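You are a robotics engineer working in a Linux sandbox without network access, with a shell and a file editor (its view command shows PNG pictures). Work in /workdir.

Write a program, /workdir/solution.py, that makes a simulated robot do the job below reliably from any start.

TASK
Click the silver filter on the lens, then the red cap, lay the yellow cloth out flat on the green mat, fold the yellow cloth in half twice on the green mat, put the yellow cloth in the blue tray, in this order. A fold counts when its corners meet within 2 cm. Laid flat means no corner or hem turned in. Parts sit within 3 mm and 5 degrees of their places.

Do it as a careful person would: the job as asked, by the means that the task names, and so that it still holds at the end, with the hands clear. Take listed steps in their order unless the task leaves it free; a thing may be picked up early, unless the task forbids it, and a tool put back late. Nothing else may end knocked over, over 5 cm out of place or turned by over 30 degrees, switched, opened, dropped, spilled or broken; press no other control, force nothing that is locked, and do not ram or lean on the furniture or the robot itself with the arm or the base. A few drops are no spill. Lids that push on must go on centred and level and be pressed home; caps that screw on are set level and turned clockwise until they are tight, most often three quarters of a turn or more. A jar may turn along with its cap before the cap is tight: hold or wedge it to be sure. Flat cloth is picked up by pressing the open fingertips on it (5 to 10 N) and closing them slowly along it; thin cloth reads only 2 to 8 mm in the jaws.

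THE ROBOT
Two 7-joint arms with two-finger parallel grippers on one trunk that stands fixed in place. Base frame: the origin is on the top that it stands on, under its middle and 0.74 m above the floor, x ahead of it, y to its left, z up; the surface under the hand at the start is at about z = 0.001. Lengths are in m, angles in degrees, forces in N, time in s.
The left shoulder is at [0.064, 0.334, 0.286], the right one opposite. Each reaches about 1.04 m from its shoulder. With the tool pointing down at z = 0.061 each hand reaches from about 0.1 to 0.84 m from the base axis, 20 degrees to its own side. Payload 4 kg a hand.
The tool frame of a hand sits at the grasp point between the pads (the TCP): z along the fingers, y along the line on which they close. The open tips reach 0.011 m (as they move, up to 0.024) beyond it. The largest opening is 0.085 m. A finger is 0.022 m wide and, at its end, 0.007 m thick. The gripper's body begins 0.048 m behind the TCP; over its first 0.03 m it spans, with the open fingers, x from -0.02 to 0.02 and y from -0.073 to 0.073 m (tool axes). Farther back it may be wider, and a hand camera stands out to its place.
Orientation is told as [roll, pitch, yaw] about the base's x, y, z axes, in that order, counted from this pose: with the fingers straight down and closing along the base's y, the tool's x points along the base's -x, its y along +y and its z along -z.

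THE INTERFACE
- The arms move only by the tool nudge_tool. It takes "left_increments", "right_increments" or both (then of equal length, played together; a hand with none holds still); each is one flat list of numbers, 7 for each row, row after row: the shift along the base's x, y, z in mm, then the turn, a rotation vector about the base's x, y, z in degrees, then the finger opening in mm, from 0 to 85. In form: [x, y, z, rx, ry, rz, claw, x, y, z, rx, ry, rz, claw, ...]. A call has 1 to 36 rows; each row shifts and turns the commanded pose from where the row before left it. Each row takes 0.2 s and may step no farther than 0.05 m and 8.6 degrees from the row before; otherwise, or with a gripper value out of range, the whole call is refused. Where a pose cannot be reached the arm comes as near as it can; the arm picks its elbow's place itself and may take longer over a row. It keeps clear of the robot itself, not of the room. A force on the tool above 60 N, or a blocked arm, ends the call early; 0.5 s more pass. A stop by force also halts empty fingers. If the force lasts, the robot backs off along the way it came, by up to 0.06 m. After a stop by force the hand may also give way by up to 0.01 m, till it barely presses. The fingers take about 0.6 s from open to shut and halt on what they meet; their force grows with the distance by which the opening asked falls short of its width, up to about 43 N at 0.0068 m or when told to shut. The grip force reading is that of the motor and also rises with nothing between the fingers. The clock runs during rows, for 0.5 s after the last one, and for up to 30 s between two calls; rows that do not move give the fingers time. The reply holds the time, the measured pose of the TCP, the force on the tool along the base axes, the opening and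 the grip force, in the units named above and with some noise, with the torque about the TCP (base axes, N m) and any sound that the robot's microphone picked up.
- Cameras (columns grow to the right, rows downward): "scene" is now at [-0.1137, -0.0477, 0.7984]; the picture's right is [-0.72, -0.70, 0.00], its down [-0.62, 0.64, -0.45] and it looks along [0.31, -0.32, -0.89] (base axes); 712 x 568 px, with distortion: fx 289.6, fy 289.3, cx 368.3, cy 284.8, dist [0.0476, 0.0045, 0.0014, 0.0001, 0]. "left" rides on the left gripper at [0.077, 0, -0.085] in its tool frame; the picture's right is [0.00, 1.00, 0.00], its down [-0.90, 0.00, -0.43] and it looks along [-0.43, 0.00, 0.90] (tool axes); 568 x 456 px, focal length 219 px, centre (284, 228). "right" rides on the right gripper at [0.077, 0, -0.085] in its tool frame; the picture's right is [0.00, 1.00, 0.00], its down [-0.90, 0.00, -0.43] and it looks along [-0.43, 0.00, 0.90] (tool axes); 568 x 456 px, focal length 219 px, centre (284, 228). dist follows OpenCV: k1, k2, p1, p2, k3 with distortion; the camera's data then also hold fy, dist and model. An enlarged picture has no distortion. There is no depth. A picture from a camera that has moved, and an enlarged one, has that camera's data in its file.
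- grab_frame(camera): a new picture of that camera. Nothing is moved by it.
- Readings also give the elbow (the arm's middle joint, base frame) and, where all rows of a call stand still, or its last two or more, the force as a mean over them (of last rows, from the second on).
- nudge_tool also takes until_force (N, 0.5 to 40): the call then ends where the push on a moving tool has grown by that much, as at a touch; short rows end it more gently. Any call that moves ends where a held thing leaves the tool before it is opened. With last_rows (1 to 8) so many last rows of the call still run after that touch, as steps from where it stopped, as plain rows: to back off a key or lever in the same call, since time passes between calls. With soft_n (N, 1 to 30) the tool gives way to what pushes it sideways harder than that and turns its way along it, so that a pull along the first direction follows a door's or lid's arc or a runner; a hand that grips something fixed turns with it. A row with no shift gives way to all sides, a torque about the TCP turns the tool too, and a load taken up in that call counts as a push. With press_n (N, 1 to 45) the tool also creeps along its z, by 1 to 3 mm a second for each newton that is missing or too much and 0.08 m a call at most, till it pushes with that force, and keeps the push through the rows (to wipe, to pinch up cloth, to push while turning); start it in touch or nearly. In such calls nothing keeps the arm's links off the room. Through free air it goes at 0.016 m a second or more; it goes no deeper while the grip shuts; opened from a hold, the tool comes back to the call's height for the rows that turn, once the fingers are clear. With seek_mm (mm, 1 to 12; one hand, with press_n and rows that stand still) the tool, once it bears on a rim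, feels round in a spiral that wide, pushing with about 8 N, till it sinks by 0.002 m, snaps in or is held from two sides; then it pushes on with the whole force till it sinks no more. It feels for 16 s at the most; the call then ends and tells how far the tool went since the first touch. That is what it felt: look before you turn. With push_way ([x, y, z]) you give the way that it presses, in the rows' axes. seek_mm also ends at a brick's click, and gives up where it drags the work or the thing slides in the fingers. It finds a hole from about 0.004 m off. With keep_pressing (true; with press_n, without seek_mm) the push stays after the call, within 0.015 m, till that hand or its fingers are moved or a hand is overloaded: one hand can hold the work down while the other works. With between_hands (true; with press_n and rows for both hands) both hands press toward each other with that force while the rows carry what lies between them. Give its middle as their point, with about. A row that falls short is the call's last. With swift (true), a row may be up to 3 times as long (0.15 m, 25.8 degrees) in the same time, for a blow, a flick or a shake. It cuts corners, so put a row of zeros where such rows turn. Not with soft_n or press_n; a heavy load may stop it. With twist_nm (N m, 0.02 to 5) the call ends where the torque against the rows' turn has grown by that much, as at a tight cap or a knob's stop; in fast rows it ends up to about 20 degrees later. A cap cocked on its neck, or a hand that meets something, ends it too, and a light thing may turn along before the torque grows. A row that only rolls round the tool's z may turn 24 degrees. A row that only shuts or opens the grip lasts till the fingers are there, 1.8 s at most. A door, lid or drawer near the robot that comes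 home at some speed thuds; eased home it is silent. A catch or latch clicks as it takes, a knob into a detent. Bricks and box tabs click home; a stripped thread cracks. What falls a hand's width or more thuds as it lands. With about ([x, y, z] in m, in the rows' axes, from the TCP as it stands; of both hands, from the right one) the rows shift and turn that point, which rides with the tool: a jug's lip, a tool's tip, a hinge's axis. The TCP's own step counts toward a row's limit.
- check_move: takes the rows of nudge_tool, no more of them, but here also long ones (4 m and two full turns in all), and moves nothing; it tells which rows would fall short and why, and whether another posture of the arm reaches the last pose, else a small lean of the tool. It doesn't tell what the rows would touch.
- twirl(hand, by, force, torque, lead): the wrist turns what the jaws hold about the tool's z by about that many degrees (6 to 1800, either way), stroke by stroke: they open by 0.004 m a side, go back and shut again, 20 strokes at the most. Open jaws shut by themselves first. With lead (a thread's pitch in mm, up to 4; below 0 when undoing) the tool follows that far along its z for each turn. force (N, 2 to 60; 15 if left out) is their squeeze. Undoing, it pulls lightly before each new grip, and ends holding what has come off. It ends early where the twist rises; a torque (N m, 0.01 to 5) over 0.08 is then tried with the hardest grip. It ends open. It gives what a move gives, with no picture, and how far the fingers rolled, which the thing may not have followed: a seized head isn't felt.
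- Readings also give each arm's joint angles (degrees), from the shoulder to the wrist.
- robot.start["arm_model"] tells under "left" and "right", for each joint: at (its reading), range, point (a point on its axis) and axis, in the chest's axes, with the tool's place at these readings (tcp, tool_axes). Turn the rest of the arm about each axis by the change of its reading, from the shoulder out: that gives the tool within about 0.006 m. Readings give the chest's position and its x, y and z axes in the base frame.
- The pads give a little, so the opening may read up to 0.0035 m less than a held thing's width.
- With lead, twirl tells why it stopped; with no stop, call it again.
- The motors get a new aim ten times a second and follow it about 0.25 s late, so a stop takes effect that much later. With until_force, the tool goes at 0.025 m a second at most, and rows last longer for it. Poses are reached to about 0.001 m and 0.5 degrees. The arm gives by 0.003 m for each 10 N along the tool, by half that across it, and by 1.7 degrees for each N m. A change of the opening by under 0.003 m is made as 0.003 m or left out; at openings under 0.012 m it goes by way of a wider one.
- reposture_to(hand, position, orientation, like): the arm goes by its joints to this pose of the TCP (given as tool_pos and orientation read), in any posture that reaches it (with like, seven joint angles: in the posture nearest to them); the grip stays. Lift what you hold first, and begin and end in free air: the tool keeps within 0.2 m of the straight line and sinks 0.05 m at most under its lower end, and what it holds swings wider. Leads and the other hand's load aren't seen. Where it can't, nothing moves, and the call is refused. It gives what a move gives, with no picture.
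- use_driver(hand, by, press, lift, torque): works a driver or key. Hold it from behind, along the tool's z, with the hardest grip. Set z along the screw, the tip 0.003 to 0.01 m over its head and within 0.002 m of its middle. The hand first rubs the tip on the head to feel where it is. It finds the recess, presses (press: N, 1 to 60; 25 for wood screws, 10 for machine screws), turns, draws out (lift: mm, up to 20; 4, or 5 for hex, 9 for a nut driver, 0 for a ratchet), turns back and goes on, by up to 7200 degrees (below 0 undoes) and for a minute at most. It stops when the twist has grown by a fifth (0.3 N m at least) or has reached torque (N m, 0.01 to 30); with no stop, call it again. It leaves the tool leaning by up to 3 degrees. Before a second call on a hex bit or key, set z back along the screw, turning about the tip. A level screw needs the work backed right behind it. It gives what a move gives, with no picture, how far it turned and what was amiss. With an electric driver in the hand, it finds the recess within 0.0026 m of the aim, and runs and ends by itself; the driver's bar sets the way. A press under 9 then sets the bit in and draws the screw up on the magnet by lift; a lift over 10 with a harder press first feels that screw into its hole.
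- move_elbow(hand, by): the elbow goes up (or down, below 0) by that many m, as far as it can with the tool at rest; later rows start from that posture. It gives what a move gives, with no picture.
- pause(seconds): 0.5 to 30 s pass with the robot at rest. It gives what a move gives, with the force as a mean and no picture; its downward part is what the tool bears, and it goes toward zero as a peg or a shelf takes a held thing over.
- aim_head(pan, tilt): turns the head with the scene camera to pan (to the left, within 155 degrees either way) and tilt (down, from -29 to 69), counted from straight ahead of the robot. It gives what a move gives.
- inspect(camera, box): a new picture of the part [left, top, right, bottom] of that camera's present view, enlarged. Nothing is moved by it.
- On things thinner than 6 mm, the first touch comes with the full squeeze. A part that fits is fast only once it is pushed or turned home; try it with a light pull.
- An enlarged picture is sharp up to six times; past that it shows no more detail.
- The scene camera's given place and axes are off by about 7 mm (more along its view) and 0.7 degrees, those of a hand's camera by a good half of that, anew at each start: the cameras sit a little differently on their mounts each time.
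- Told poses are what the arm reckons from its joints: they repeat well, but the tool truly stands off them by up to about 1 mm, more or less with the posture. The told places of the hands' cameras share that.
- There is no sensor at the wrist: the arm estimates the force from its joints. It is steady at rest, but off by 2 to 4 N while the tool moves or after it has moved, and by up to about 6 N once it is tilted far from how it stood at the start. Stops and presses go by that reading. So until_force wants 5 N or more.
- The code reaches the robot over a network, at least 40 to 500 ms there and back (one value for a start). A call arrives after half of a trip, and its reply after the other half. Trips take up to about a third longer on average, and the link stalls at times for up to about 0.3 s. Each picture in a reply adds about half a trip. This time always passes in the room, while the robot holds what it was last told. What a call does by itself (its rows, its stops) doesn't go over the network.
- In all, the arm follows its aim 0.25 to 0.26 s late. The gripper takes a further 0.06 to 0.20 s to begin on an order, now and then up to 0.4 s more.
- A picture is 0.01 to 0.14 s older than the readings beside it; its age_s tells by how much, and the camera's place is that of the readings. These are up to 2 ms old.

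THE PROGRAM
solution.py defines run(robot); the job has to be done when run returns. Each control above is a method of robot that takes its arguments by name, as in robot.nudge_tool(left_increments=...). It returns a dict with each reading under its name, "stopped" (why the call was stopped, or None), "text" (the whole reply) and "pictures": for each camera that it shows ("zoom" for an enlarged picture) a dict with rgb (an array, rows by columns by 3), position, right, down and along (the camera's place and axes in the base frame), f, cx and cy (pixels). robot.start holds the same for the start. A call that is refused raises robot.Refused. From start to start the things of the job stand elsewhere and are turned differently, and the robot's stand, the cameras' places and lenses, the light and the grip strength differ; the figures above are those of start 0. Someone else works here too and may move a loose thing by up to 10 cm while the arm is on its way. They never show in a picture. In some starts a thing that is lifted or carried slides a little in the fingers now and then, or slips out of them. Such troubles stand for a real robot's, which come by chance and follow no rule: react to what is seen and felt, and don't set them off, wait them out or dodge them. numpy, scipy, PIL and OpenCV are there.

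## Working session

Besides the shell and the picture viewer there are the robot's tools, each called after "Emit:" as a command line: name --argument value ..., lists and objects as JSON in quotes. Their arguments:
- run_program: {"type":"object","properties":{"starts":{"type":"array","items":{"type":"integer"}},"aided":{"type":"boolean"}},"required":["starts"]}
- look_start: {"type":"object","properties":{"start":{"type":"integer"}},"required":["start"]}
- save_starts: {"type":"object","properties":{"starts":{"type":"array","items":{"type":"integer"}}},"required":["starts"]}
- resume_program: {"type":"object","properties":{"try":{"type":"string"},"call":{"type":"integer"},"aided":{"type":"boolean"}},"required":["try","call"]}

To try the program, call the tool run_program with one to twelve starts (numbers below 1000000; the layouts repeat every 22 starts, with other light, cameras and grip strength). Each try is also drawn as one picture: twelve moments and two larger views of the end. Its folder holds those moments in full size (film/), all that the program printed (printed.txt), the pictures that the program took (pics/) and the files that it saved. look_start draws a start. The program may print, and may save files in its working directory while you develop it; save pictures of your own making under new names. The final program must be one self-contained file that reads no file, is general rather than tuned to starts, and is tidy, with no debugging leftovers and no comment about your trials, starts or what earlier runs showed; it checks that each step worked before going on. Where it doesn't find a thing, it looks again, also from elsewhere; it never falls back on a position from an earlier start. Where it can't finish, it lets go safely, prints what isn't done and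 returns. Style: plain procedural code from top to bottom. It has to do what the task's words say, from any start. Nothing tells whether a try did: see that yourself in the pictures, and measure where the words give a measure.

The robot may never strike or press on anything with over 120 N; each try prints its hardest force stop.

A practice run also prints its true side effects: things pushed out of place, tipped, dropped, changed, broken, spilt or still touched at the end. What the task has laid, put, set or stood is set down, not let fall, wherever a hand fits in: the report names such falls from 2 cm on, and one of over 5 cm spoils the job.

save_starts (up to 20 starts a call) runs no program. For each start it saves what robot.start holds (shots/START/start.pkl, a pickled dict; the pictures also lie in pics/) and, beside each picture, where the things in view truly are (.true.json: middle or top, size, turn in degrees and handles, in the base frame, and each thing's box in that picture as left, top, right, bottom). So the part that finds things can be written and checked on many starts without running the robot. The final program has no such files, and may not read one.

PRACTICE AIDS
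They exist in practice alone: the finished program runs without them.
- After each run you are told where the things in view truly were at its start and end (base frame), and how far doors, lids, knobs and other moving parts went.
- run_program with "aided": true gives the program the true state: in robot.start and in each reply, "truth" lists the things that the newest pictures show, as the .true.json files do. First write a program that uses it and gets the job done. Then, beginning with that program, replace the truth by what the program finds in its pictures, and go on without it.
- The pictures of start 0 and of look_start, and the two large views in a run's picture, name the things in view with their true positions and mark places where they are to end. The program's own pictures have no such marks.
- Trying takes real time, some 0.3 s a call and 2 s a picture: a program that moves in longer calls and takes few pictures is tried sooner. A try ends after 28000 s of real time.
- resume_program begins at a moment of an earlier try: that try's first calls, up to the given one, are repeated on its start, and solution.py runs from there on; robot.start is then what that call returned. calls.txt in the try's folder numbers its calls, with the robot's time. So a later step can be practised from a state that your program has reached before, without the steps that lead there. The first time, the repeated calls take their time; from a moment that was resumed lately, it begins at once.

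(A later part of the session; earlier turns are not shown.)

View /workdir/my/m.png

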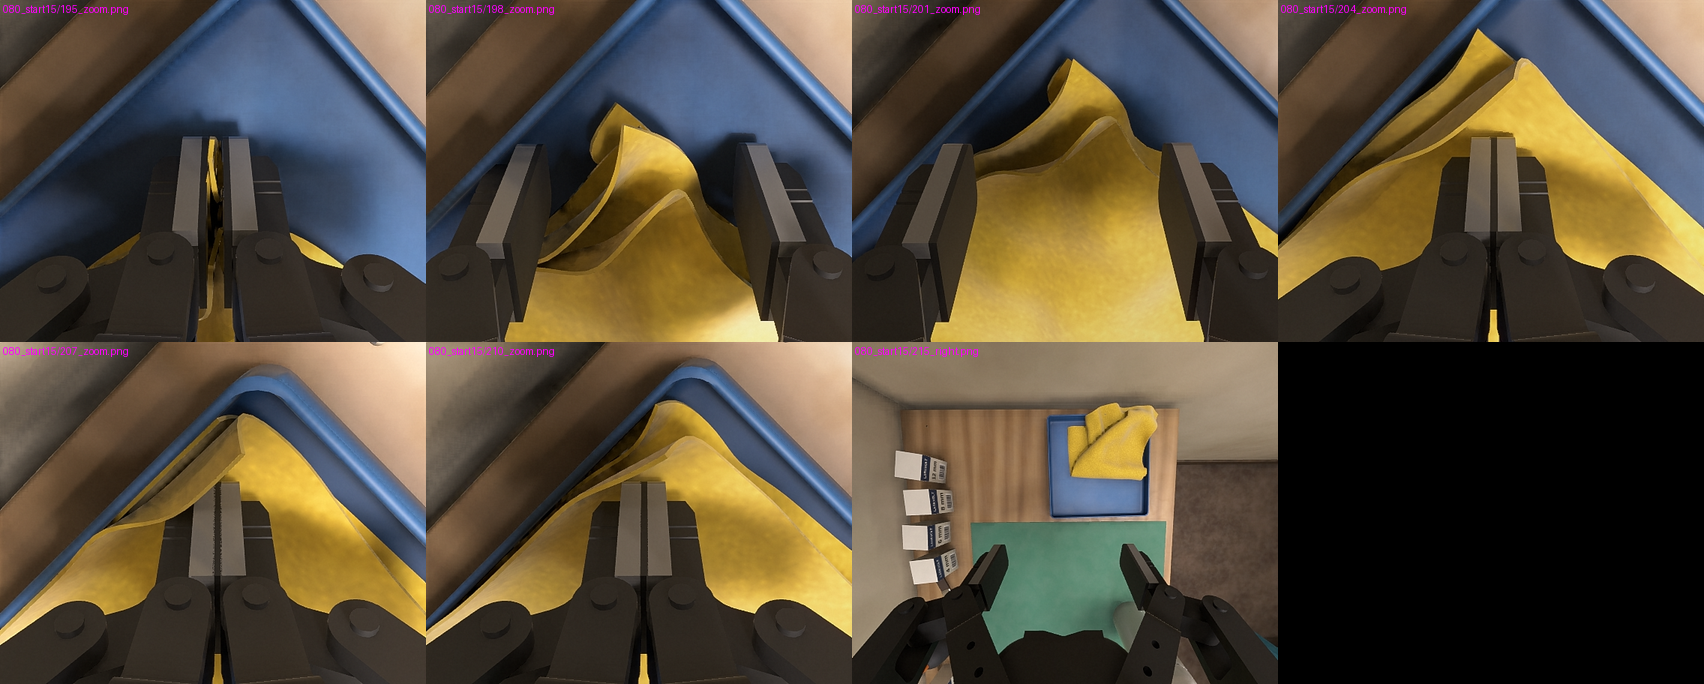

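```bash
cd /workdir; wc -l src/*; cat src/e_cloth.py
```

```text
  180 src/a_motion.py
  182 src/b_camera.py
  316 src/c_parts.py
  149 src/d_cloth_vision.py
  355 src/e_cloth.py
   63 src/f_main.py
 1245 total


# ---------------------------------------------------------------- holding the cloth

LAYER = 0.85      # the cloth's thickness under the fingertips, in mm
NO_WAY = np.zeros(2)


def surroundings():
    """What the hands must not meet while they work on the mat and over the tray."""
    points = bench['clutter']
    points = points[(outside(bench['mat'], points[:, :2]) > 0.02) & (outside(bench['tray'], points[:, :2]) > 0.02)]
    stack = column([*bench['lens'], 0], [*bench['lens'], STACK_TOP['cap']], 0.025)
    behind_tray = bench['tray'][1] + np.sign(bench['tray'][1] - bench['mat'][1]) * (bench['tray'][4] / 2 + 0.03)
    wall = np.mgrid[-0.2:0.6:0.015, 0:1, 0:0.6:0.015].reshape(3, -1).T + [0, behind_tray, 0]
    return cKDTree(np.vstack([robot_surfaces(), points, stack, wall]))


def plan_pinches(spots, slack=0, later=()):
    """A cost and poses for pinching at each hand's spot, which is a place and the way into the cloth.

    The jaws close along that way, give or take `slack` degrees. `later` lists goals, as for `guide`, whose yaws
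    count from these poses."""
    obstacles = surroundings()
    options = {}
    for hand, (place, inward) in spots.items():
        found = []
        for off in np.arange(-slack, slack + 1, 10):
            for yaw in (heading(inward) + off + 90, heading(inward) + off - 90):
                poses = [wound(hand, [*place, 0.002, yaw, *(lean * unit(yaw))]) for lean in range(-36, 37, 3)]
                costs = [crowding(hand, [pose, at_height(pose, 0.1)], obstacles) + (length(pose[4:]) / 20) ** 2 for pose in poses]
                pose = poses[np.argmin(costs)]
                cost = min(costs) + (off / 30) ** 2
                for goal in later:
                    wanted = {hand: np.array([*goal[hand][:3], pose[3] + goal[hand][3], 0, 0])}
                    there = eased(wanted, wanted, obstacles)[hand]
                    cost += crowding(hand, [there], obstacles) + (length(there - wanted[hand]) / 30) ** 2
                found.append((cost, pose))
        options[hand] = sorted(found, key=lambda option: option[0])[:6]
    choices = [dict(zip(spots, choice)) for choice in product(*options.values())]
    plans = [{hand: pose for hand, (_, pose) in choice.items()} for choice in choices]
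    costs = [sum(cost for cost, _ in choice.values()) + np.sum(strains(plan, obstacles) ** 2) for choice, plan in zip(choices, plans)]
    return min(costs), plans[np.argmin(costs)]


def bite(layers):
    """How far inside a hem the inner finger stands, in mm."""
    return 30 + 2 * layers


def hem_spot(outline, place, across, layers=1):
    """The spot for taking all layers of the hem at this place; `across` leads into the cloth."""
    offsets = outline - place
    under_fingers = (np.abs(offsets @ unit(heading(across) + 90)) < 0.012) & (np.abs(offsets @ across) < 0.04)
    return place + (min(offsets[under_fingers] @ across, default=0) + bite(layers) / 1000) * across, across


def jaw_way(pose, inward, width, layers=0):
    """Poses that shut the jaws step by step on the pose, the inner finger standing still on the cloth.

    The hand tilts so that the outer finger scrapes along the mat, under the lowest layer."""
    widths = [*np.linspace(width, 12, int(np.ceil((width - 12) / 7)) + 1), 0]
    tilts = np.degrees(np.arcsin(layers * LAYER / (np.maximum(widths, 12) + 7)))
    return [gripping(pose + [*(-inward * width / 2000), -tip_shortfall(width), 0, *(tilt * inward)], width)
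            for width, tilt in zip(widths, tilts)]


def holds_cloth(hand, least=0.001):
    return opening[hand] == 0 and least < readings[hand + '_gripper_width'] < 0.025


def layer_left_behind(hand, inward):
    """Whether cloth still lies flat on the mat outside the outer finger."""
    pose = where(hand)
    beyond = -tool_axes(pose)[:2, 0]
    points = np.array([[[*(pose[:2] - out * inward + side * beyond), MAT_Z] for out in np.linspace(0.016, 0.021, 6)]
                       for side in np.linspace(0.002, 0.008, 6)])
    return is_yellow(sample(picture(hand, pose[:3], 3), points)).mean() > 0.6


def apart(poses):
    """The poses, drawn away from each other if the hands would be close."""
    if len(poses) < 2:
        return poses
    between = (poses['left'] - poses['right'])[:2]
    extra = max(0.3 - length(between), 0) / 2 * direction(between)
    return {'right': shifted(poses['right'], -extra), 'left': shifted(poses['left'], extra)}


def hover(poses):
    """Brings the hands over their poses, and makes sure that the cloth still lies as it did."""
    for hand in HANDS:
        if hand not in poses or hand == 'left' and len(poses) == 2:
            park(hand)
    for hand, pose in apart({hand: backed_off(pose, 0.17) for hand, pose in poses.items()}).items():
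        rise(hand)
        swing(hand, pose)
    move({hand: [gripping(backed_off(pose, 0.07), 48)] for hand, pose in poses.items()})
    if cloth_has_moved():
        raise Trouble('the cloth has been moved')


def pinch(poses, inwards, width, layers=1):
    """Presses the open fingertips on the cloth and closes them along it; a hand that misses tries again, harder."""
    hover(poses)
    hands = list(poses)
    for attempt in range(3):
        ways = {hand: jaw_way(shifted(poses[hand], z=0.002 + 0.001 * layers), inwards[hand], width, layers) for hand in hands}
        move({hand: [way[0] + [0, 0, z, 0, 0, 0, 0] for z in (0.03, 0.012, 0.006, 0)] for hand, way in ways.items()})
        move({hand: way[:1] * 3 + way + way[-1:] for hand, way in ways.items()},
             press_n=8 + layers + 2 * attempt, push_way=[0, 0, -1])
        hands = [hand for hand in hands if not holds_cloth(hand, 0.0018) or layers > 1 and layer_left_behind(hand, inwards[hand])]
        if not hands:
            return
        let_go({hand: inwards[hand] for hand in hands}, width, 0.02, press_n=4, push_way=[0, 0, -1])
    raise Trouble('the fingers did not catch the cloth')


def let_go(inwards, width=46, lift=0.08, **options):
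    ways = {hand: jaw_way(where(hand), inward, width)[::-1] for hand, inward in inwards.items()}
    move({hand: way[:1] * 3 + way + way[-1:] for hand, way in ways.items()}, **options)
    guide([{hand: shifted(where(hand), z=lift)[:4] for hand in inwards}], 0.04)


def guide(goals, step=0.016, **options):
    """Takes the hands through the goals: for each hand its fingertips' place, its yaw and, if given, its opening."""
    obstacles = surroundings()
    poses = {hand: where(hand) for hand in goals[0]}
    last, ways = dict(poses), {hand: [] for hand in poses}
    for goal in goals:
        ends = {hand: np.array([*goal[hand][:4], 0, 0], float) for hand in goal}
        count = int(max(length((ends[hand] - last[hand])[:3]) for hand in goal) / 0.06) + 1
        for part in np.arange(1, count + 1) / count:
            wanted = {hand: (last[hand] + part * (ends[hand] - last[hand])) * [1, 1, 1, 1, 0, 0] for hand in goal}
            poses = eased(wanted, poses, obstacles)
            for hand in ways:
                ways[hand].append(np.append(poses[hand], goal[hand][4:]))
        last = ends
    return move(ways, step, **options)


def carry(goals, step=0.016, **options):
    if not (guide(goals, step, **options) or options) or not all(holds_cloth(hand) for hand in goals[0]):
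        raise Trouble('the cloth has slipped from the fingers')


def abreast(middle, z, half, yaws, *width):
    """A goal for both hands, the left one `half` from the middle and the right one opposite."""
    return {hand: [*(middle + sign * half), z, yaws[hand], *width] for hand, sign in zip(HANDS, (-1, 1))}


def held_line():
    """The middle between the hands, the way from there to the left one, and their yaws."""
    right, left = (where(hand) for hand in HANDS)
    return (right[:2] + left[:2]) / 2, (left[:2] - right[:2]) / 2, {'right': right[3], 'left': left[3]}


def clear_hands():
    """Both hands rise, and the left one draws back toward its side."""
    poses = {hand: at_height(where(hand), max(where(hand)[2], 0.18)) for hand in HANDS}
    aside = {'right': poses['right'], 'left': shifted(poses['left'], (0, np.clip(0.1 - poses['left'][1], 0, 0.15)))}
    guide([{hand: pose[:4] for hand, pose in goal.items()} for goal in (poses, aside)], 0.04)


def put_cloth_down():
    """After a mishap: the hands set down what they still hold, a single one drawing it out along the mat."""
    holding = [hand for hand in HANDS if holds_cloth(hand)]
    if len(holding) == 1 and where(holding[0])[2] > 0.09:
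        hand = holding[0]
        move({other(hand): [gripping(apart({hand: where(hand) for hand in HANDS})[other(hand)], 40)]})
        park(other(hand))
        side = 1 if hand == 'left' else -1
        track = [(-0.1, max(where(hand)[2], 0.3)), (0.05, 0.15), (0.2, 0.02)]
        guide([{hand: [0.32, bench['lane'] + side * y, z, where(hand)[3]]} for y, z in track])
    if holding:
        move({hand: [at_height(where(hand), 0.015)] for hand in holding}, 0.02, until_force=10)
    move({hand: [gripping(where(hand), max(opening[hand], 40))] for hand in HANDS})
    clear_hands()


# ---------------------------------------------------------------- laying the cloth flat

NEAREST = 0.074      # how near to the camera mast the cloth can hang


def choose_workplace():
    """Where the cloth is to lie: its far hem, and its middle along y, straight ahead of what stands on the mat."""
    mat = bench['mat']
    lane = min((0.0, FOOT['right'][1], FOOT['left'][1]), key=lambda y: abs(y - mat[1]))
    edge = mat[0] + mat[3] / 2
    room = (mat[4] - SIDE) / 2 - 0.03
    away = np.sign(mat[1] - bench['lens'][1])
    lane = away * max(away * lane, away * bench['lens'][1] + SIDE / 2 + 0.08)
    bench.update(lane=np.clip(lane, mat[1] - room, mat[1] + room), far=np.clip(NEAREST + SIDE, edge - 0.02, edge - 0.005))


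def tip_pairs(outline):
    """Pairs of tips for the right and the left hand, those first that look most like the ends of one hem.

    With each comes the turn that sets it across, and whether it is the clean far hem of a cloth that lies well open."""
    pairs = []
    for right, left in permutations(tips_of(outline), 2):
        across = left[0] - right[0]
        turn = wrapped(90 - heading(across))
        if length(across) > 0.16 and abs(turn) < 100:
            far = area_of(outline) > 0.55 and abs(turn) < 45 and unit(-turn) @ (right[0] - outline.mean(axis=0)) > 0.06
            clean = far and 0.315 < length(across) < 0.365 and all(
                tip[3] and abs(wrapped(heading(tip[1]) + turn - way)) < 22 for tip, way in ((right, 135), (left, 225)))
            cost = (((length(across) - 0.34) / 0.035) ** 2 + (turn / 70) ** 2 - 6 * far - 3 * clean
                    + sum((max(tip[2] - 90, 0) / 15) ** 2 for tip in (right, left)))
            pairs.append((cost, {'right': right, 'left': left}, turn, clean))
    return [pair[1:] for pair in sorted(pairs, key=lambda pair: pair[0])]


def lay_along(track, turns, taut):
    """Stretches the held cloth, to this width at most, and takes it through the track's x and z."""
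    middle, half, yaws = held_line()
    carry([abreast(middle, 0.08, half, yaws)])
    if length(half) < taut / 2:
        carry([abreast(middle, 0.08, direction(half) * taut / 2, yaws)], 0.003, until_force=7)
    half = np.array([0, length(held_line()[1]) - 0.002])
    yaws = {hand: yaws[hand] + turns[hand] for hand in HANDS}
    carry([abreast(np.array([x, bench['lane']]), z, half, yaws) for x, z in track])


def track_goals(track, turns, width):
    return [abreast(np.array([x, bench['lane']]), z, np.array([0, width / 2]), turns) for x, z in (track[1], track[-1])]


def draw_open(tips, turn):
    """Lifts the cloth by two tips till it hangs free and lays it toward the robot; tells whether they were in reach.

    The way down is shallow at first, so that the mat combs the two free corners out to the far side."""
    far, turns = bench['far'], dict.fromkeys(HANDS, turn)
    track = [(0.3, 0.2), (far + 0.015, 0.34), (far + 0.015, 0.29), (far - 0.075, 0.247), (far - 0.218, 0.17),
             (max(far - 0.315, 0.125), 0.015)]
    spots = {}
    for hand, (tip, inward, *_) in tips.items():
        for depth in (0.045, 0.07, 0.095):
            spots[hand] = tip + depth * inward, inward
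            if plan_pinches({hand: spots[hand]}, 40)[0] < 4:
                break
    cost, poses = plan_pinches(spots, 40, track_goals(track, turns, 0.27))
    if cost < 20:
        pinch(poses, dict.fromkeys(HANDS, NO_WAY), 48)
        lay_along(track, turns, 0.288)
        let_go(dict.fromkeys(HANDS, NO_WAY), 48, press_n=4, push_way=[0, 0, -1])
    return cost < 20


def lay_out(outline, tips):
    """Lifts the cloth by its far hem and lays it flat, away from the robot; tells whether the hem was in reach."""
    near, far = max(bench['far'] - SIDE, NEAREST), bench['far'] - 0.025
    track = [(0.3, 0.3), (near, 0.36), (near, 0.335), (far - 0.02, 0.04), (far, 0.012), (far, 0.005)]
    inset, spots = 0.028, {}
    for hand, bend in zip(HANDS, (45, -45)):
        tip, way = tips[hand][0], heading(tips[hand][1])
        spots[hand] = hem_spot(outline, tip + inset * unit(way - bend), unit(way + bend))
    turns = {hand: wrapped(180 - heading(inward)) for hand, (_, inward) in spots.items()}
    cost, poses = plan_pinches(spots, 0, track_goals(track, turns, SIDE - 2 * inset))
    if cost < 20:
        pinch(poses, {hand: inward for hand, (_, inward) in spots.items()}, bite(1) + 8)
        lay_along(track, turns, SIDE - 2 * inset)
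        let_go(dict.fromkeys(HANDS, unit(180)))
    return cost < 20


def open_further(outline):
    for tips, turn, clean in tip_pairs(outline)[:6]:
        if clean and lay_out(outline, tips) or draw_open(tips, turn):
            return
    raise Trouble("the cloth's corners are out of reach")


# ---------------------------------------------------------------- folding

def fold(outline, times):
    """The first fold goes toward the robot, the second toward the tray."""
    corners = quadrangle(outline)
    order = (1, 2, 0, 3) if times == 1 else (3, 2, 0, 1) if bench['tray'][1] < bench['lane'] else (1, 0, 2, 3)
    held, ends = (dict(zip(HANDS, corners[list(pair)])) for pair in (order[:2], order[2:]))
    way = direction(sum(ends.values()) - sum(held.values()))
    along = {hand: direction(held[other(hand)] - held[hand]) for hand in HANDS}
    inset = 0.05 if times == 1 else 0.02
    spots = {hand: hem_spot(outline, held[hand] + inset * along[hand], way, times) for hand in HANDS}
    cost, poses = plan_pinches(spots, 0, [{hand: [*(spots[hand][0] + 0.15 * way), 0.012, 0] for hand in HANDS}])
    if cost > 40:
        raise Trouble("the cloth's corners are out of reach")
    pinch(poses, dict.fromkeys(HANDS, way), bite(times) + 8, times)

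    def targets(expected, within):
        return {hand: see_corner(hand, expected[hand], way - along[hand], within) for hand in HANDS}

    # Lifted straight up, the cloth draws its other end along, into easy reach.
    middle, half, yaws = held_line()
    back = 0.025 if times == 2 else np.clip(bench['far'] + 0.014 - middle[0], 0, 0.15)
    carry([abreast(middle - back * way, 0.23 + 0.005 * times, half, yaws)], 0.02)
    ends = targets({hand: held[hand] + (0.205 - back) * way for hand in HANDS}, 0.06)
    carry([abreast(sum(ends.values()) / 2 - 0.175 * way, 0.13, half, yaws)], 0.02)
    ends = targets(ends, 0.04)
    middle, half = sum(ends.values()) / 2, direction(ends['left'] - ends['right']) * length(half)
    landing, hem, stack = -24 - 4 * times, 6 * times, MAT_Z + 0.002 * times

    def stroke(half, steps):
        return [abreast(middle + ahead / 1000 * way, stack + z / 1000, half, yaws, *width) for ahead, z, *width in steps]

    carry(stroke(half, [(landing - 100, 107), (landing, 7)]))
    # The rear finger sweeps the standing hem flat; corners that it has left out get a stroke of their own.
    guide(stroke(half, [(landing + 4, 6, 12), (landing + 12, 6, 24), (hem + 6, 5, 24), (hem + 11, 1, 24), (hem + 11, 30, 24)]), 0.009)
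    if times == 1:
        guide(stroke(half + 0.036 * direction(half), [(-33, 30, 0), (-33, 6, 0), (-8, 5, 0), (-3, 1, 0), (-3, 30, 0)]), 0.009)
    clear_hands()


# ---------------------------------------------------------------- into the tray

def drag_track(start, pointing, tray, hand):
    """Goals that draw the folded cloth by a corner along a diagonal of the tray; the hand turns as the cloth does."""
    toward = np.sign(tray[1] - start[1])
    sideways = -1 if tray[0] + 0.18 < bench['far'] else 1
    diagonal = unit(heading([sideways, toward]) + tray[2])
    end = tray[:2] + 0.108 * diagonal
    entry = end - (0.32 if sideways < 0 else 0.22) * diagonal
    corners = [start, (start + entry) / 2 * [0, 1] + [max(start[0], entry[0]), 0], entry, end]
    goals, turn, tail = [], 0.0, start - 0.155 * pointing
    for place in np.vstack([np.linspace(a, b, int(length(b - a) / 0.04) + 2)[1:] for a, b in zip(corners, corners[1:])]):
        turn += wrapped(heading(place - tail) - heading(pointing))
        pointing = direction(place - tail)
        tail = place - 0.155 * pointing
        goals.append({hand: [*place, min(0.055, 0.02 + length(place - start) / 5, 0.012 + length(place - end) * 0.6), turn]})
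    return goals


def lies_in_tray():
    tray, pic = see_tray()
    outline = cloth_outline([pic], tray[:2], 0.012)
    return outline is not None and outside(tray, outline).max() < 0


def into_tray(outline):
    """Takes the four corners together and draws the cloth over the rim, so that its layers stay on each other."""
    tray = see_tray()[0]
    hand = 'right' if tray[1] < bench['lane'] else 'left'
    corners = quadrangle(outline)
    corner, beside, behind = corners[[0, 1, 3]] if hand == 'right' else corners[[3, 2, 0]]
    across, along = direction(behind - corner), direction(beside - corner)
    spot = hem_spot(outline, corner + 0.02 * along, across, 4)
    goals = drag_track(spot[0], -direction(across + along), tray, hand)
    cost, poses = plan_pinches({hand: spot}, 0, goals[2::4] + goals[-1:])
    if cost > 40:
        raise Trouble('the cloth or the tray is out of reach')
    pinch(poses, {hand: across}, bite(4) + 8, 4)
    yaw = where(hand)[3]
    carry([{hand: [*goal[hand][:3], yaw + goal[hand][3]]} for goal in goals], 0.02)
    let_go({hand: unit(heading(across) + where(hand)[3] - yaw)}, 44)
```

```bash
cd /workdir; cat src/a_motion.py src/f_main.py; cat dev/mk.sh dev/dbg.py
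```

```text
"""Click the filter and the cap on the lens, lay the cloth flat, fold it twice and put it in the tray.

A hand's pose is [x, y, z, yaw, lean x, lean y]: the place of the shut fingertips, the turn about the
vertical (0: closing along y) and the way that the fingers lean from straight down, in degrees.
"""
from itertools import permutations, product

import cv2
import numpy as np
from scipy.optimize import least_squares
from scipy.spatial import cKDTree
from scipy.spatial.transform import Rotation

HANDS = ('right', 'left')
FOOT = {'right': np.array([0.06, -0.33]), 'left': np.array([0.06, 0.33])}
SHOULDER_Z, UPPER_ARM, FOREARM, WRIST_TO_TIP, TCP_TO_TIP = 0.286, 0.421, 0.314, 0.334, 0.024
DOWN = np.diag([-1.0, 1.0, -1.0])
UP = np.array([0.0, 0.0, 1.0])

robot = None
readings = {}
opening = {}


class Trouble(Exception):
    """A step went wrong."""


# ---------------------------------------------------------------- geometry

def unit(degrees):
    return np.array([np.cos(np.radians(degrees)), np.sin(np.radians(degrees))])


def heading(v):
    return float(np.degrees(np.arctan2(v[1], v[0])))


def length(v):
    return float(np.linalg.norm(v))


def direction(v):
    return np.asarray(v, float) / max(length(v), 1e-9)


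def wrapped(degrees):
    return (degrees + 180) % 360 - 180


def other(hand):
    return HANDS[1 - HANDS.index(hand)]


def tool_axes(pose):
    lean, spin = (cv2.Rodrigues(np.radians(turn))[0] for turn in ([pose[5], -pose[4], 0.0], [0.0, 0.0, pose[3]]))
    return lean @ spin @ DOWN


def shifted(pose, xy=(0, 0), z=0.0):
    return pose + [xy[0], xy[1], z, 0, 0, 0]


def at_height(pose, z):
    return shifted(pose, z=z - pose[2])


def tip_shortfall(width):
    """How much higher the fingertips stand at this opening (mm) than when shut, in m."""
    return 0.057 * (0.9947 - np.sqrt(1 - ((width / 2 - 5.86) / 57) ** 2))


# ---------------------------------------------------------------- the arms

def arm_points(hand, pose):
    """Shoulder, elbow and wrist for this pose with the elbow up, and by how much it overtaxes the joints."""
    fingers = tool_axes(pose)[:, 2]
    shoulder = np.array([*FOOT[hand], SHOULDER_Z])
    wrist = pose[:3] - WRIST_TO_TIP * fingers
    span = length(wrist - shoulder)
    along = (wrist - shoulder) / span
    reach = np.clip((UPPER_ARM ** 2 - FOREARM ** 2 + span ** 2) / (2 * span), 0, UPPER_ARM)
    elbow = shoulder + reach * along + np.sqrt(UPPER_ARM ** 2 - reach ** 2) * direction(UP - along[2] * along)
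    bend = np.degrees(np.arccos(np.clip(direction(wrist - elbow) @ fingers, -1, 1)))
    spin = pose[3] - heading(along)
    excess = np.maximum([(0.254 - span) / 0.004, (span - 0.71) / 0.002, (bend - 108) / 2,
                         (0.17 - length((wrist - shoulder)[:2])) / 0.005, (abs(spin - 180) - 170) / 1.5], 0)
    return shoulder, elbow, wrist, excess


def azimuth(hand, pose):
    return heading(pose[:2] - WRIST_TO_TIP * tool_axes(pose)[:2, 2] - FOOT[hand])


def wound(hand, pose):
    """The same pose with its yaw counted within the travel of the last joint."""
    pose = np.array(pose, float)
    pose[3] -= 360 * np.floor((pose[3] - azimuth(hand, pose)) / 360)
    return pose


def where(hand):
    axes = Rotation.from_euler('xyz', readings[hand + '_orientation'], degrees=True).as_matrix() @ DOWN
    fingers = axes[:, 2]
    lean = direction(fingers[:2]) * np.degrees(np.arccos(np.clip(-fingers[2], -1, 1)))
    pose = np.array([*(np.array(readings[hand + '_tool_pos']) + TCP_TO_TIP * fingers), 0, *lean])
    spin = tool_axes(pose).T @ axes
    last_joint = readings[hand + '_joint angles'][6] * (1 if hand == 'right' else -1)
    about = azimuth(hand, pose) + 180 + last_joint
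    pose[3] = about + wrapped(heading([spin[1, 1], spin[0, 1]]) - about)
    return pose


def note(reply):
    readings.update(reply)
    return reply


def rows_through(ways, step, turn=8.0):
    """Rows that take the hands in step through their lists of poses; a seventh number sets the opening."""
    last = {hand: where(hand) for hand in ways}
    grip = dict(opening)
    rows = {hand: [] for hand in ways}
    for goals in zip(*ways.values()):
        count = 1
        for hand, goal in zip(ways, goals):
            change = goal[:6] - last[hand]
            swing = np.hypot(change[3], 1.2 * length(change[4:]))
            count = max(count, np.ceil(length(change[:3]) / step), np.ceil(swing / turn))
        for hand, goal in zip(ways, goals):
            grip[hand] = goal[6] if len(goal) > 6 else grip[hand]
            poses = np.linspace(last[hand], goal[:6], int(count) + 1)
            for a, b in zip(poses, poses[1:]):
                before, after = tool_axes(a), tool_axes(b)
                shift = b[:3] - a[:3] - TCP_TO_TIP * (after - before)[:, 2]
                spin = Rotation.from_matrix(after @ before.T).as_rotvec(degrees=True)
                rows[hand].append([*(1000 * shift), *spin, grip[hand]])
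            last[hand] = goal[:6]
    return rows


def increments(rows, first=0):
    return {hand + '_increments': [float(v) for row in rows[hand][first:first + 36] for v in row] for hand in rows}


def play(rows, **options):
    """Runs the rows; tells whether they all ran."""
    for first in range(0, len(next(iter(rows.values()))), 36):
        reply = note(robot.nudge_tool(**increments(rows, first), **options))
        for hand in rows:
            opening[hand] = rows[hand][first:first + 36][-1][6]
        if reply['stopped'] or 'out of reach' in reply['text']:
            return False
    return True


def move(ways, step=0.04, **options):
    return play(rows_through(ways, step), **options)


def gripping(pose, width):
    return np.append(pose[:6], width)


def elbow_up_joints(hand, pose):
    shoulder, elbow, wrist, _ = arm_points(hand, pose)
    turn = azimuth(hand, pose)
    upper, fore, fingers = (np.degrees(np.arctan2(v[:2] @ unit(turn), v[2])) % 360
                            for v in (elbow - shoulder, wrist - elbow, tool_axes(pose)[:, 2]))
    sign = 1 if hand == 'right' else -1
    spin = np.clip(pose[3] - turn - 180, -172, 172)
    return [float(v) for v in (sign * turn, wrapped(upper), 0, wrapped(fore - upper), 0, fingers - fore, sign * spin)]


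def swing(hand, pose):
    """Through free air to the pose, with the elbow up."""
    axes = tool_axes(pose)
    note(robot.reposture_to(hand=hand, position=[float(v) for v in pose[:3] - TCP_TO_TIP * axes[:, 2]],
                            orientation=[float(v) for v in Rotation.from_matrix(axes @ DOWN).as_euler('xyz', True)],
                            like=elbow_up_joints(hand, pose)))


# ---------------------------------------------------------------- the job

def fit_part(name):
    for tries_left in reversed(range(5)):
        try:
            return click_on(name)
        except (Trouble, robot.Refused):
            if not tries_left:
                raise
            for hand in HANDS:
                rise(hand)
            survey()


def put_cloth_away(left_to_do):
    """Looks at the cloth and does what comes next, till it lies folded in the tray."""
    bench['tray'] = find_tray()
    choose_workplace()
    folds = 0       # how many folds the cloth should have by now
    for round_ in range(18):
        try:
            outline = see_cloth()
            if folds == 2 and lies_folded(outline, 2):
                left_to_do[:] = STEPS[4:]
                into_tray(outline)
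                if lies_in_tray():
                    return
            elif folds and lies_folded(outline, 1):
                folds = 2
                fold(outline, 2)
            elif lies_flat(outline, 0.975 - 0.004 * round_):
                left_to_do[:], folds = STEPS[3:], 1
                fold(outline, 1)
            else:
                left_to_do[:], folds = STEPS[2:], 0
                open_further(outline)
        except (Trouble, robot.Refused):
            put_cloth_down()
    raise Trouble('too many tries with the cloth')


STEPS = ['click the filter on the lens', 'click the cap on', 'lay the cloth flat', 'fold the cloth twice',
         'put the cloth in the tray']


def run(the_robot):
    global robot
    robot = the_robot
    note(robot.start)
    opening.update(dict.fromkeys(HANDS, 85))
    left_to_do = list(STEPS)
    try:
        survey()
        for name in ('filter', 'cap'):
            fit_part(name)
            left_to_do.pop(0)
        put_cloth_away(left_to_do)
    except (Trouble, robot.Refused) as trouble:
        print(f'Stopped, as {trouble}. Not done: {"; ".join(left_to_do)}.')
    for hand in HANDS:
        rise(hand)
#!/bin/bash
# mk.sh [experiment [run whose state is embedded]] : builds solution.py
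cd /workdir
if [ -z "$1" ]; then cat src/*.py > solution.py; else cat src/*.py dev/dbg.py dev/$1.py > solution.py; fi
if [ -n "$2" ]; then python3 -c "
import zlib,base64,glob
print('STATE =', base64.b64encode(zlib.compress(open(glob.glob('runs/$2/**/state.pkl', recursive=True)[0],'rb').read())))" >> solution.py; fi
if [ -n "$3" ]; then echo "$3" >> solution.py; fi
python3 -m py_compile solution.py

np.set_printoptions(precision=4, suppress=True, linewidth=200)
_play = play
def play(rows, **options):
    ok = _play(rows, **options)
    extra = [l for l in readings['text'].split('\n') if not l.startswith(('time', 'left_', 'right_', 'chest', 'head', 'left joints', 'right joints'))]
    if [e for e in extra if not e.startswith("stops so")] and 'as much as was asked' not in extra[0]: print('   !', readings['time'], str([e for e in extra if not e.startswith("stops so")])[:200])
    return ok
def say(h, tag=''):
    r = readings
    print(tag, 't', r['time'], h, where(h), 'F', r[h + '_force'], 'w', r[h + '_gripper_width'], r[h + '_grip_force'], 'q', r[h + '_joint angles'])
def truth(r, name='yellow cloth'):
    for t in r.get('truth', []):
        if t['name'] == name: return t
def begin(r):
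    global robot
    robot = Counting(r)
    note(robot.start if 'left_tool_pos' in robot.start else robot.pause(seconds=0.5))
    for h in HANDS: opening[h] = 0.0 if readings[h + '_grip_force'] > 5 else min(85.0, 1000 * readings[h + '_gripper_width'])
def trace(name, show=None):
    f = globals()[name]
    def w(*a, **k):
        r = f(*a, **k)
        print('  %.0f' % readings.get('time', 0), name, show(r, *a, **k) if show else r)
        return r
    globals()[name] = w
def tc(tag=''):
    t = truth(robot.grab_frame(camera='scene'))
    if t: print('  TRUE', tag, t['own_corners'], t['lies_open'], t['top_z'])
def rp(p): return [round(float(v), 3) for v in p[:3]] + [round(float(v)) for v in p[3:]]
def hs(): return [(rp(where(h)), readings[h + '_gripper_width'], readings[h + '_grip_force']) for h in HANDS]
def quick_survey():
    pics = [dict(robot.start['pictures'][n], name=n) for n in ('scene', 'left', 'right')]
    park('left'); pics += [overhead('right', (0.3, -0.25), 90)]
    bench.update(mat=calibrate(pics, rough_mat(pics)), clutter=clutter(pics), pics=pics)
    bench['lens'] = np.array(truth(robot.start, 'zoom lens')['centre'][:2])
import pickle, zlib, base64
def save_state():
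    pickle.dump(({k: v for k, v in bench.items() if k != 'pics'}, mounts), open('state.pkl', 'wb'))
def restore():
    b, m = pickle.loads(zlib.decompress(base64.b64decode(STATE)))
    bench.update(b, pics=[]); mounts.update(m)
def scene_zoom(p, mag=2.5):
    P = dict(robot.grab_frame(camera='scene')['pictures']['scene'], name='scene') if 'SC' not in globals() else SC
    globals()['SC'] = P
    u = to_pixels(P, np.array(p, float)); s = np.array([712, 568]) / mag
    c = np.clip(u - s / 2, 0, [712, 568] - s)
    t = truth(robot.inspect(camera='scene', box=[int(v) for v in (*c, *(c + s))]))
    if t: print('  TRUE', t['own_corners'], t['lies_open'], t['top_z'])
_T = Trouble
class Trouble(_T):
    def __init__(s, m):
        super().__init__(m); print('  TROUBLE %.0f' % readings.get('time', 0), m, str(hs()).replace(' ', ''))
def mm(a): return (1000 * np.array(a)).round().astype(int).tolist()
def watch_cloth(limit=99):
    n = [0]
    def sc(O):
        t = truth(robot.grab_frame(camera='scene')); save_state()
        Q = quadrangle(O); n[0] += 1
        out = 'a%.3f' % area_of(O), mm(np.linalg.norm(Q - np.roll(Q, -1, 0), axis=1)), t and (t['lies_open'], mm(t['own_corners']))
        out = str(out).replace(' ', '').replace("'", '')
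        if n[0] > limit: print('  see_cloth', out); raise KeyError
        return '#%d ' % CALLS[0] + out
    trace('see_cloth', lambda r: sc(r))
    _p = pinch
    def p(poses, *a):
        import sys
        print('   ', sys._getframe(1).f_code.co_name, str([(*mm(q[:2]), *rp(q)[3:]) for q in poses.values()]).replace(' ', ''), end=' ')
        _p(poses, *a); print([round(1e4 * readings[h + '_gripper_width']) for h in poses])
    globals()['pinch'] = p
    _l = let_go
    def l(inw, width=46, lift=0.08, **o):
        if lift == 0.02: print('miss', list(inw), end=' ')
        _l(inw, width, lift, **o)
    globals()['let_go'] = l
    _d = put_cloth_down
    def d():
        import sys
        if not isinstance(sys.exc_info()[1], _T):
            import traceback; print('  REFUSED', sys.exc_info()[1], [f.name for f in traceback.extract_tb(sys.exc_info()[2])])
        _d()
    globals()['put_cloth_down'] = d
CALLS = [0]
class Counting:
    def __init__(s, r): s.r = r; s.start = r.start; s.Refused = r.Refused
    def __getattr__(s, n):
        def f(**k):
            out = getattr(s.r, n)(**k); CALLS[0] += 1
            return out
        return f
def tcs(tag=''):
    t = truth(robot.grab_frame(camera='scene'))
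    print('  TRUE', tag, t and str(mm(t['own_corners'])).replace(' ', ''), t and t['lies_open'])
_llb = layer_left_behind
def layer_left_behind(hand, inward):
    r = _llb(hand, inward)
    if r: print('LEFT', hand, end=' ')
    return r
```

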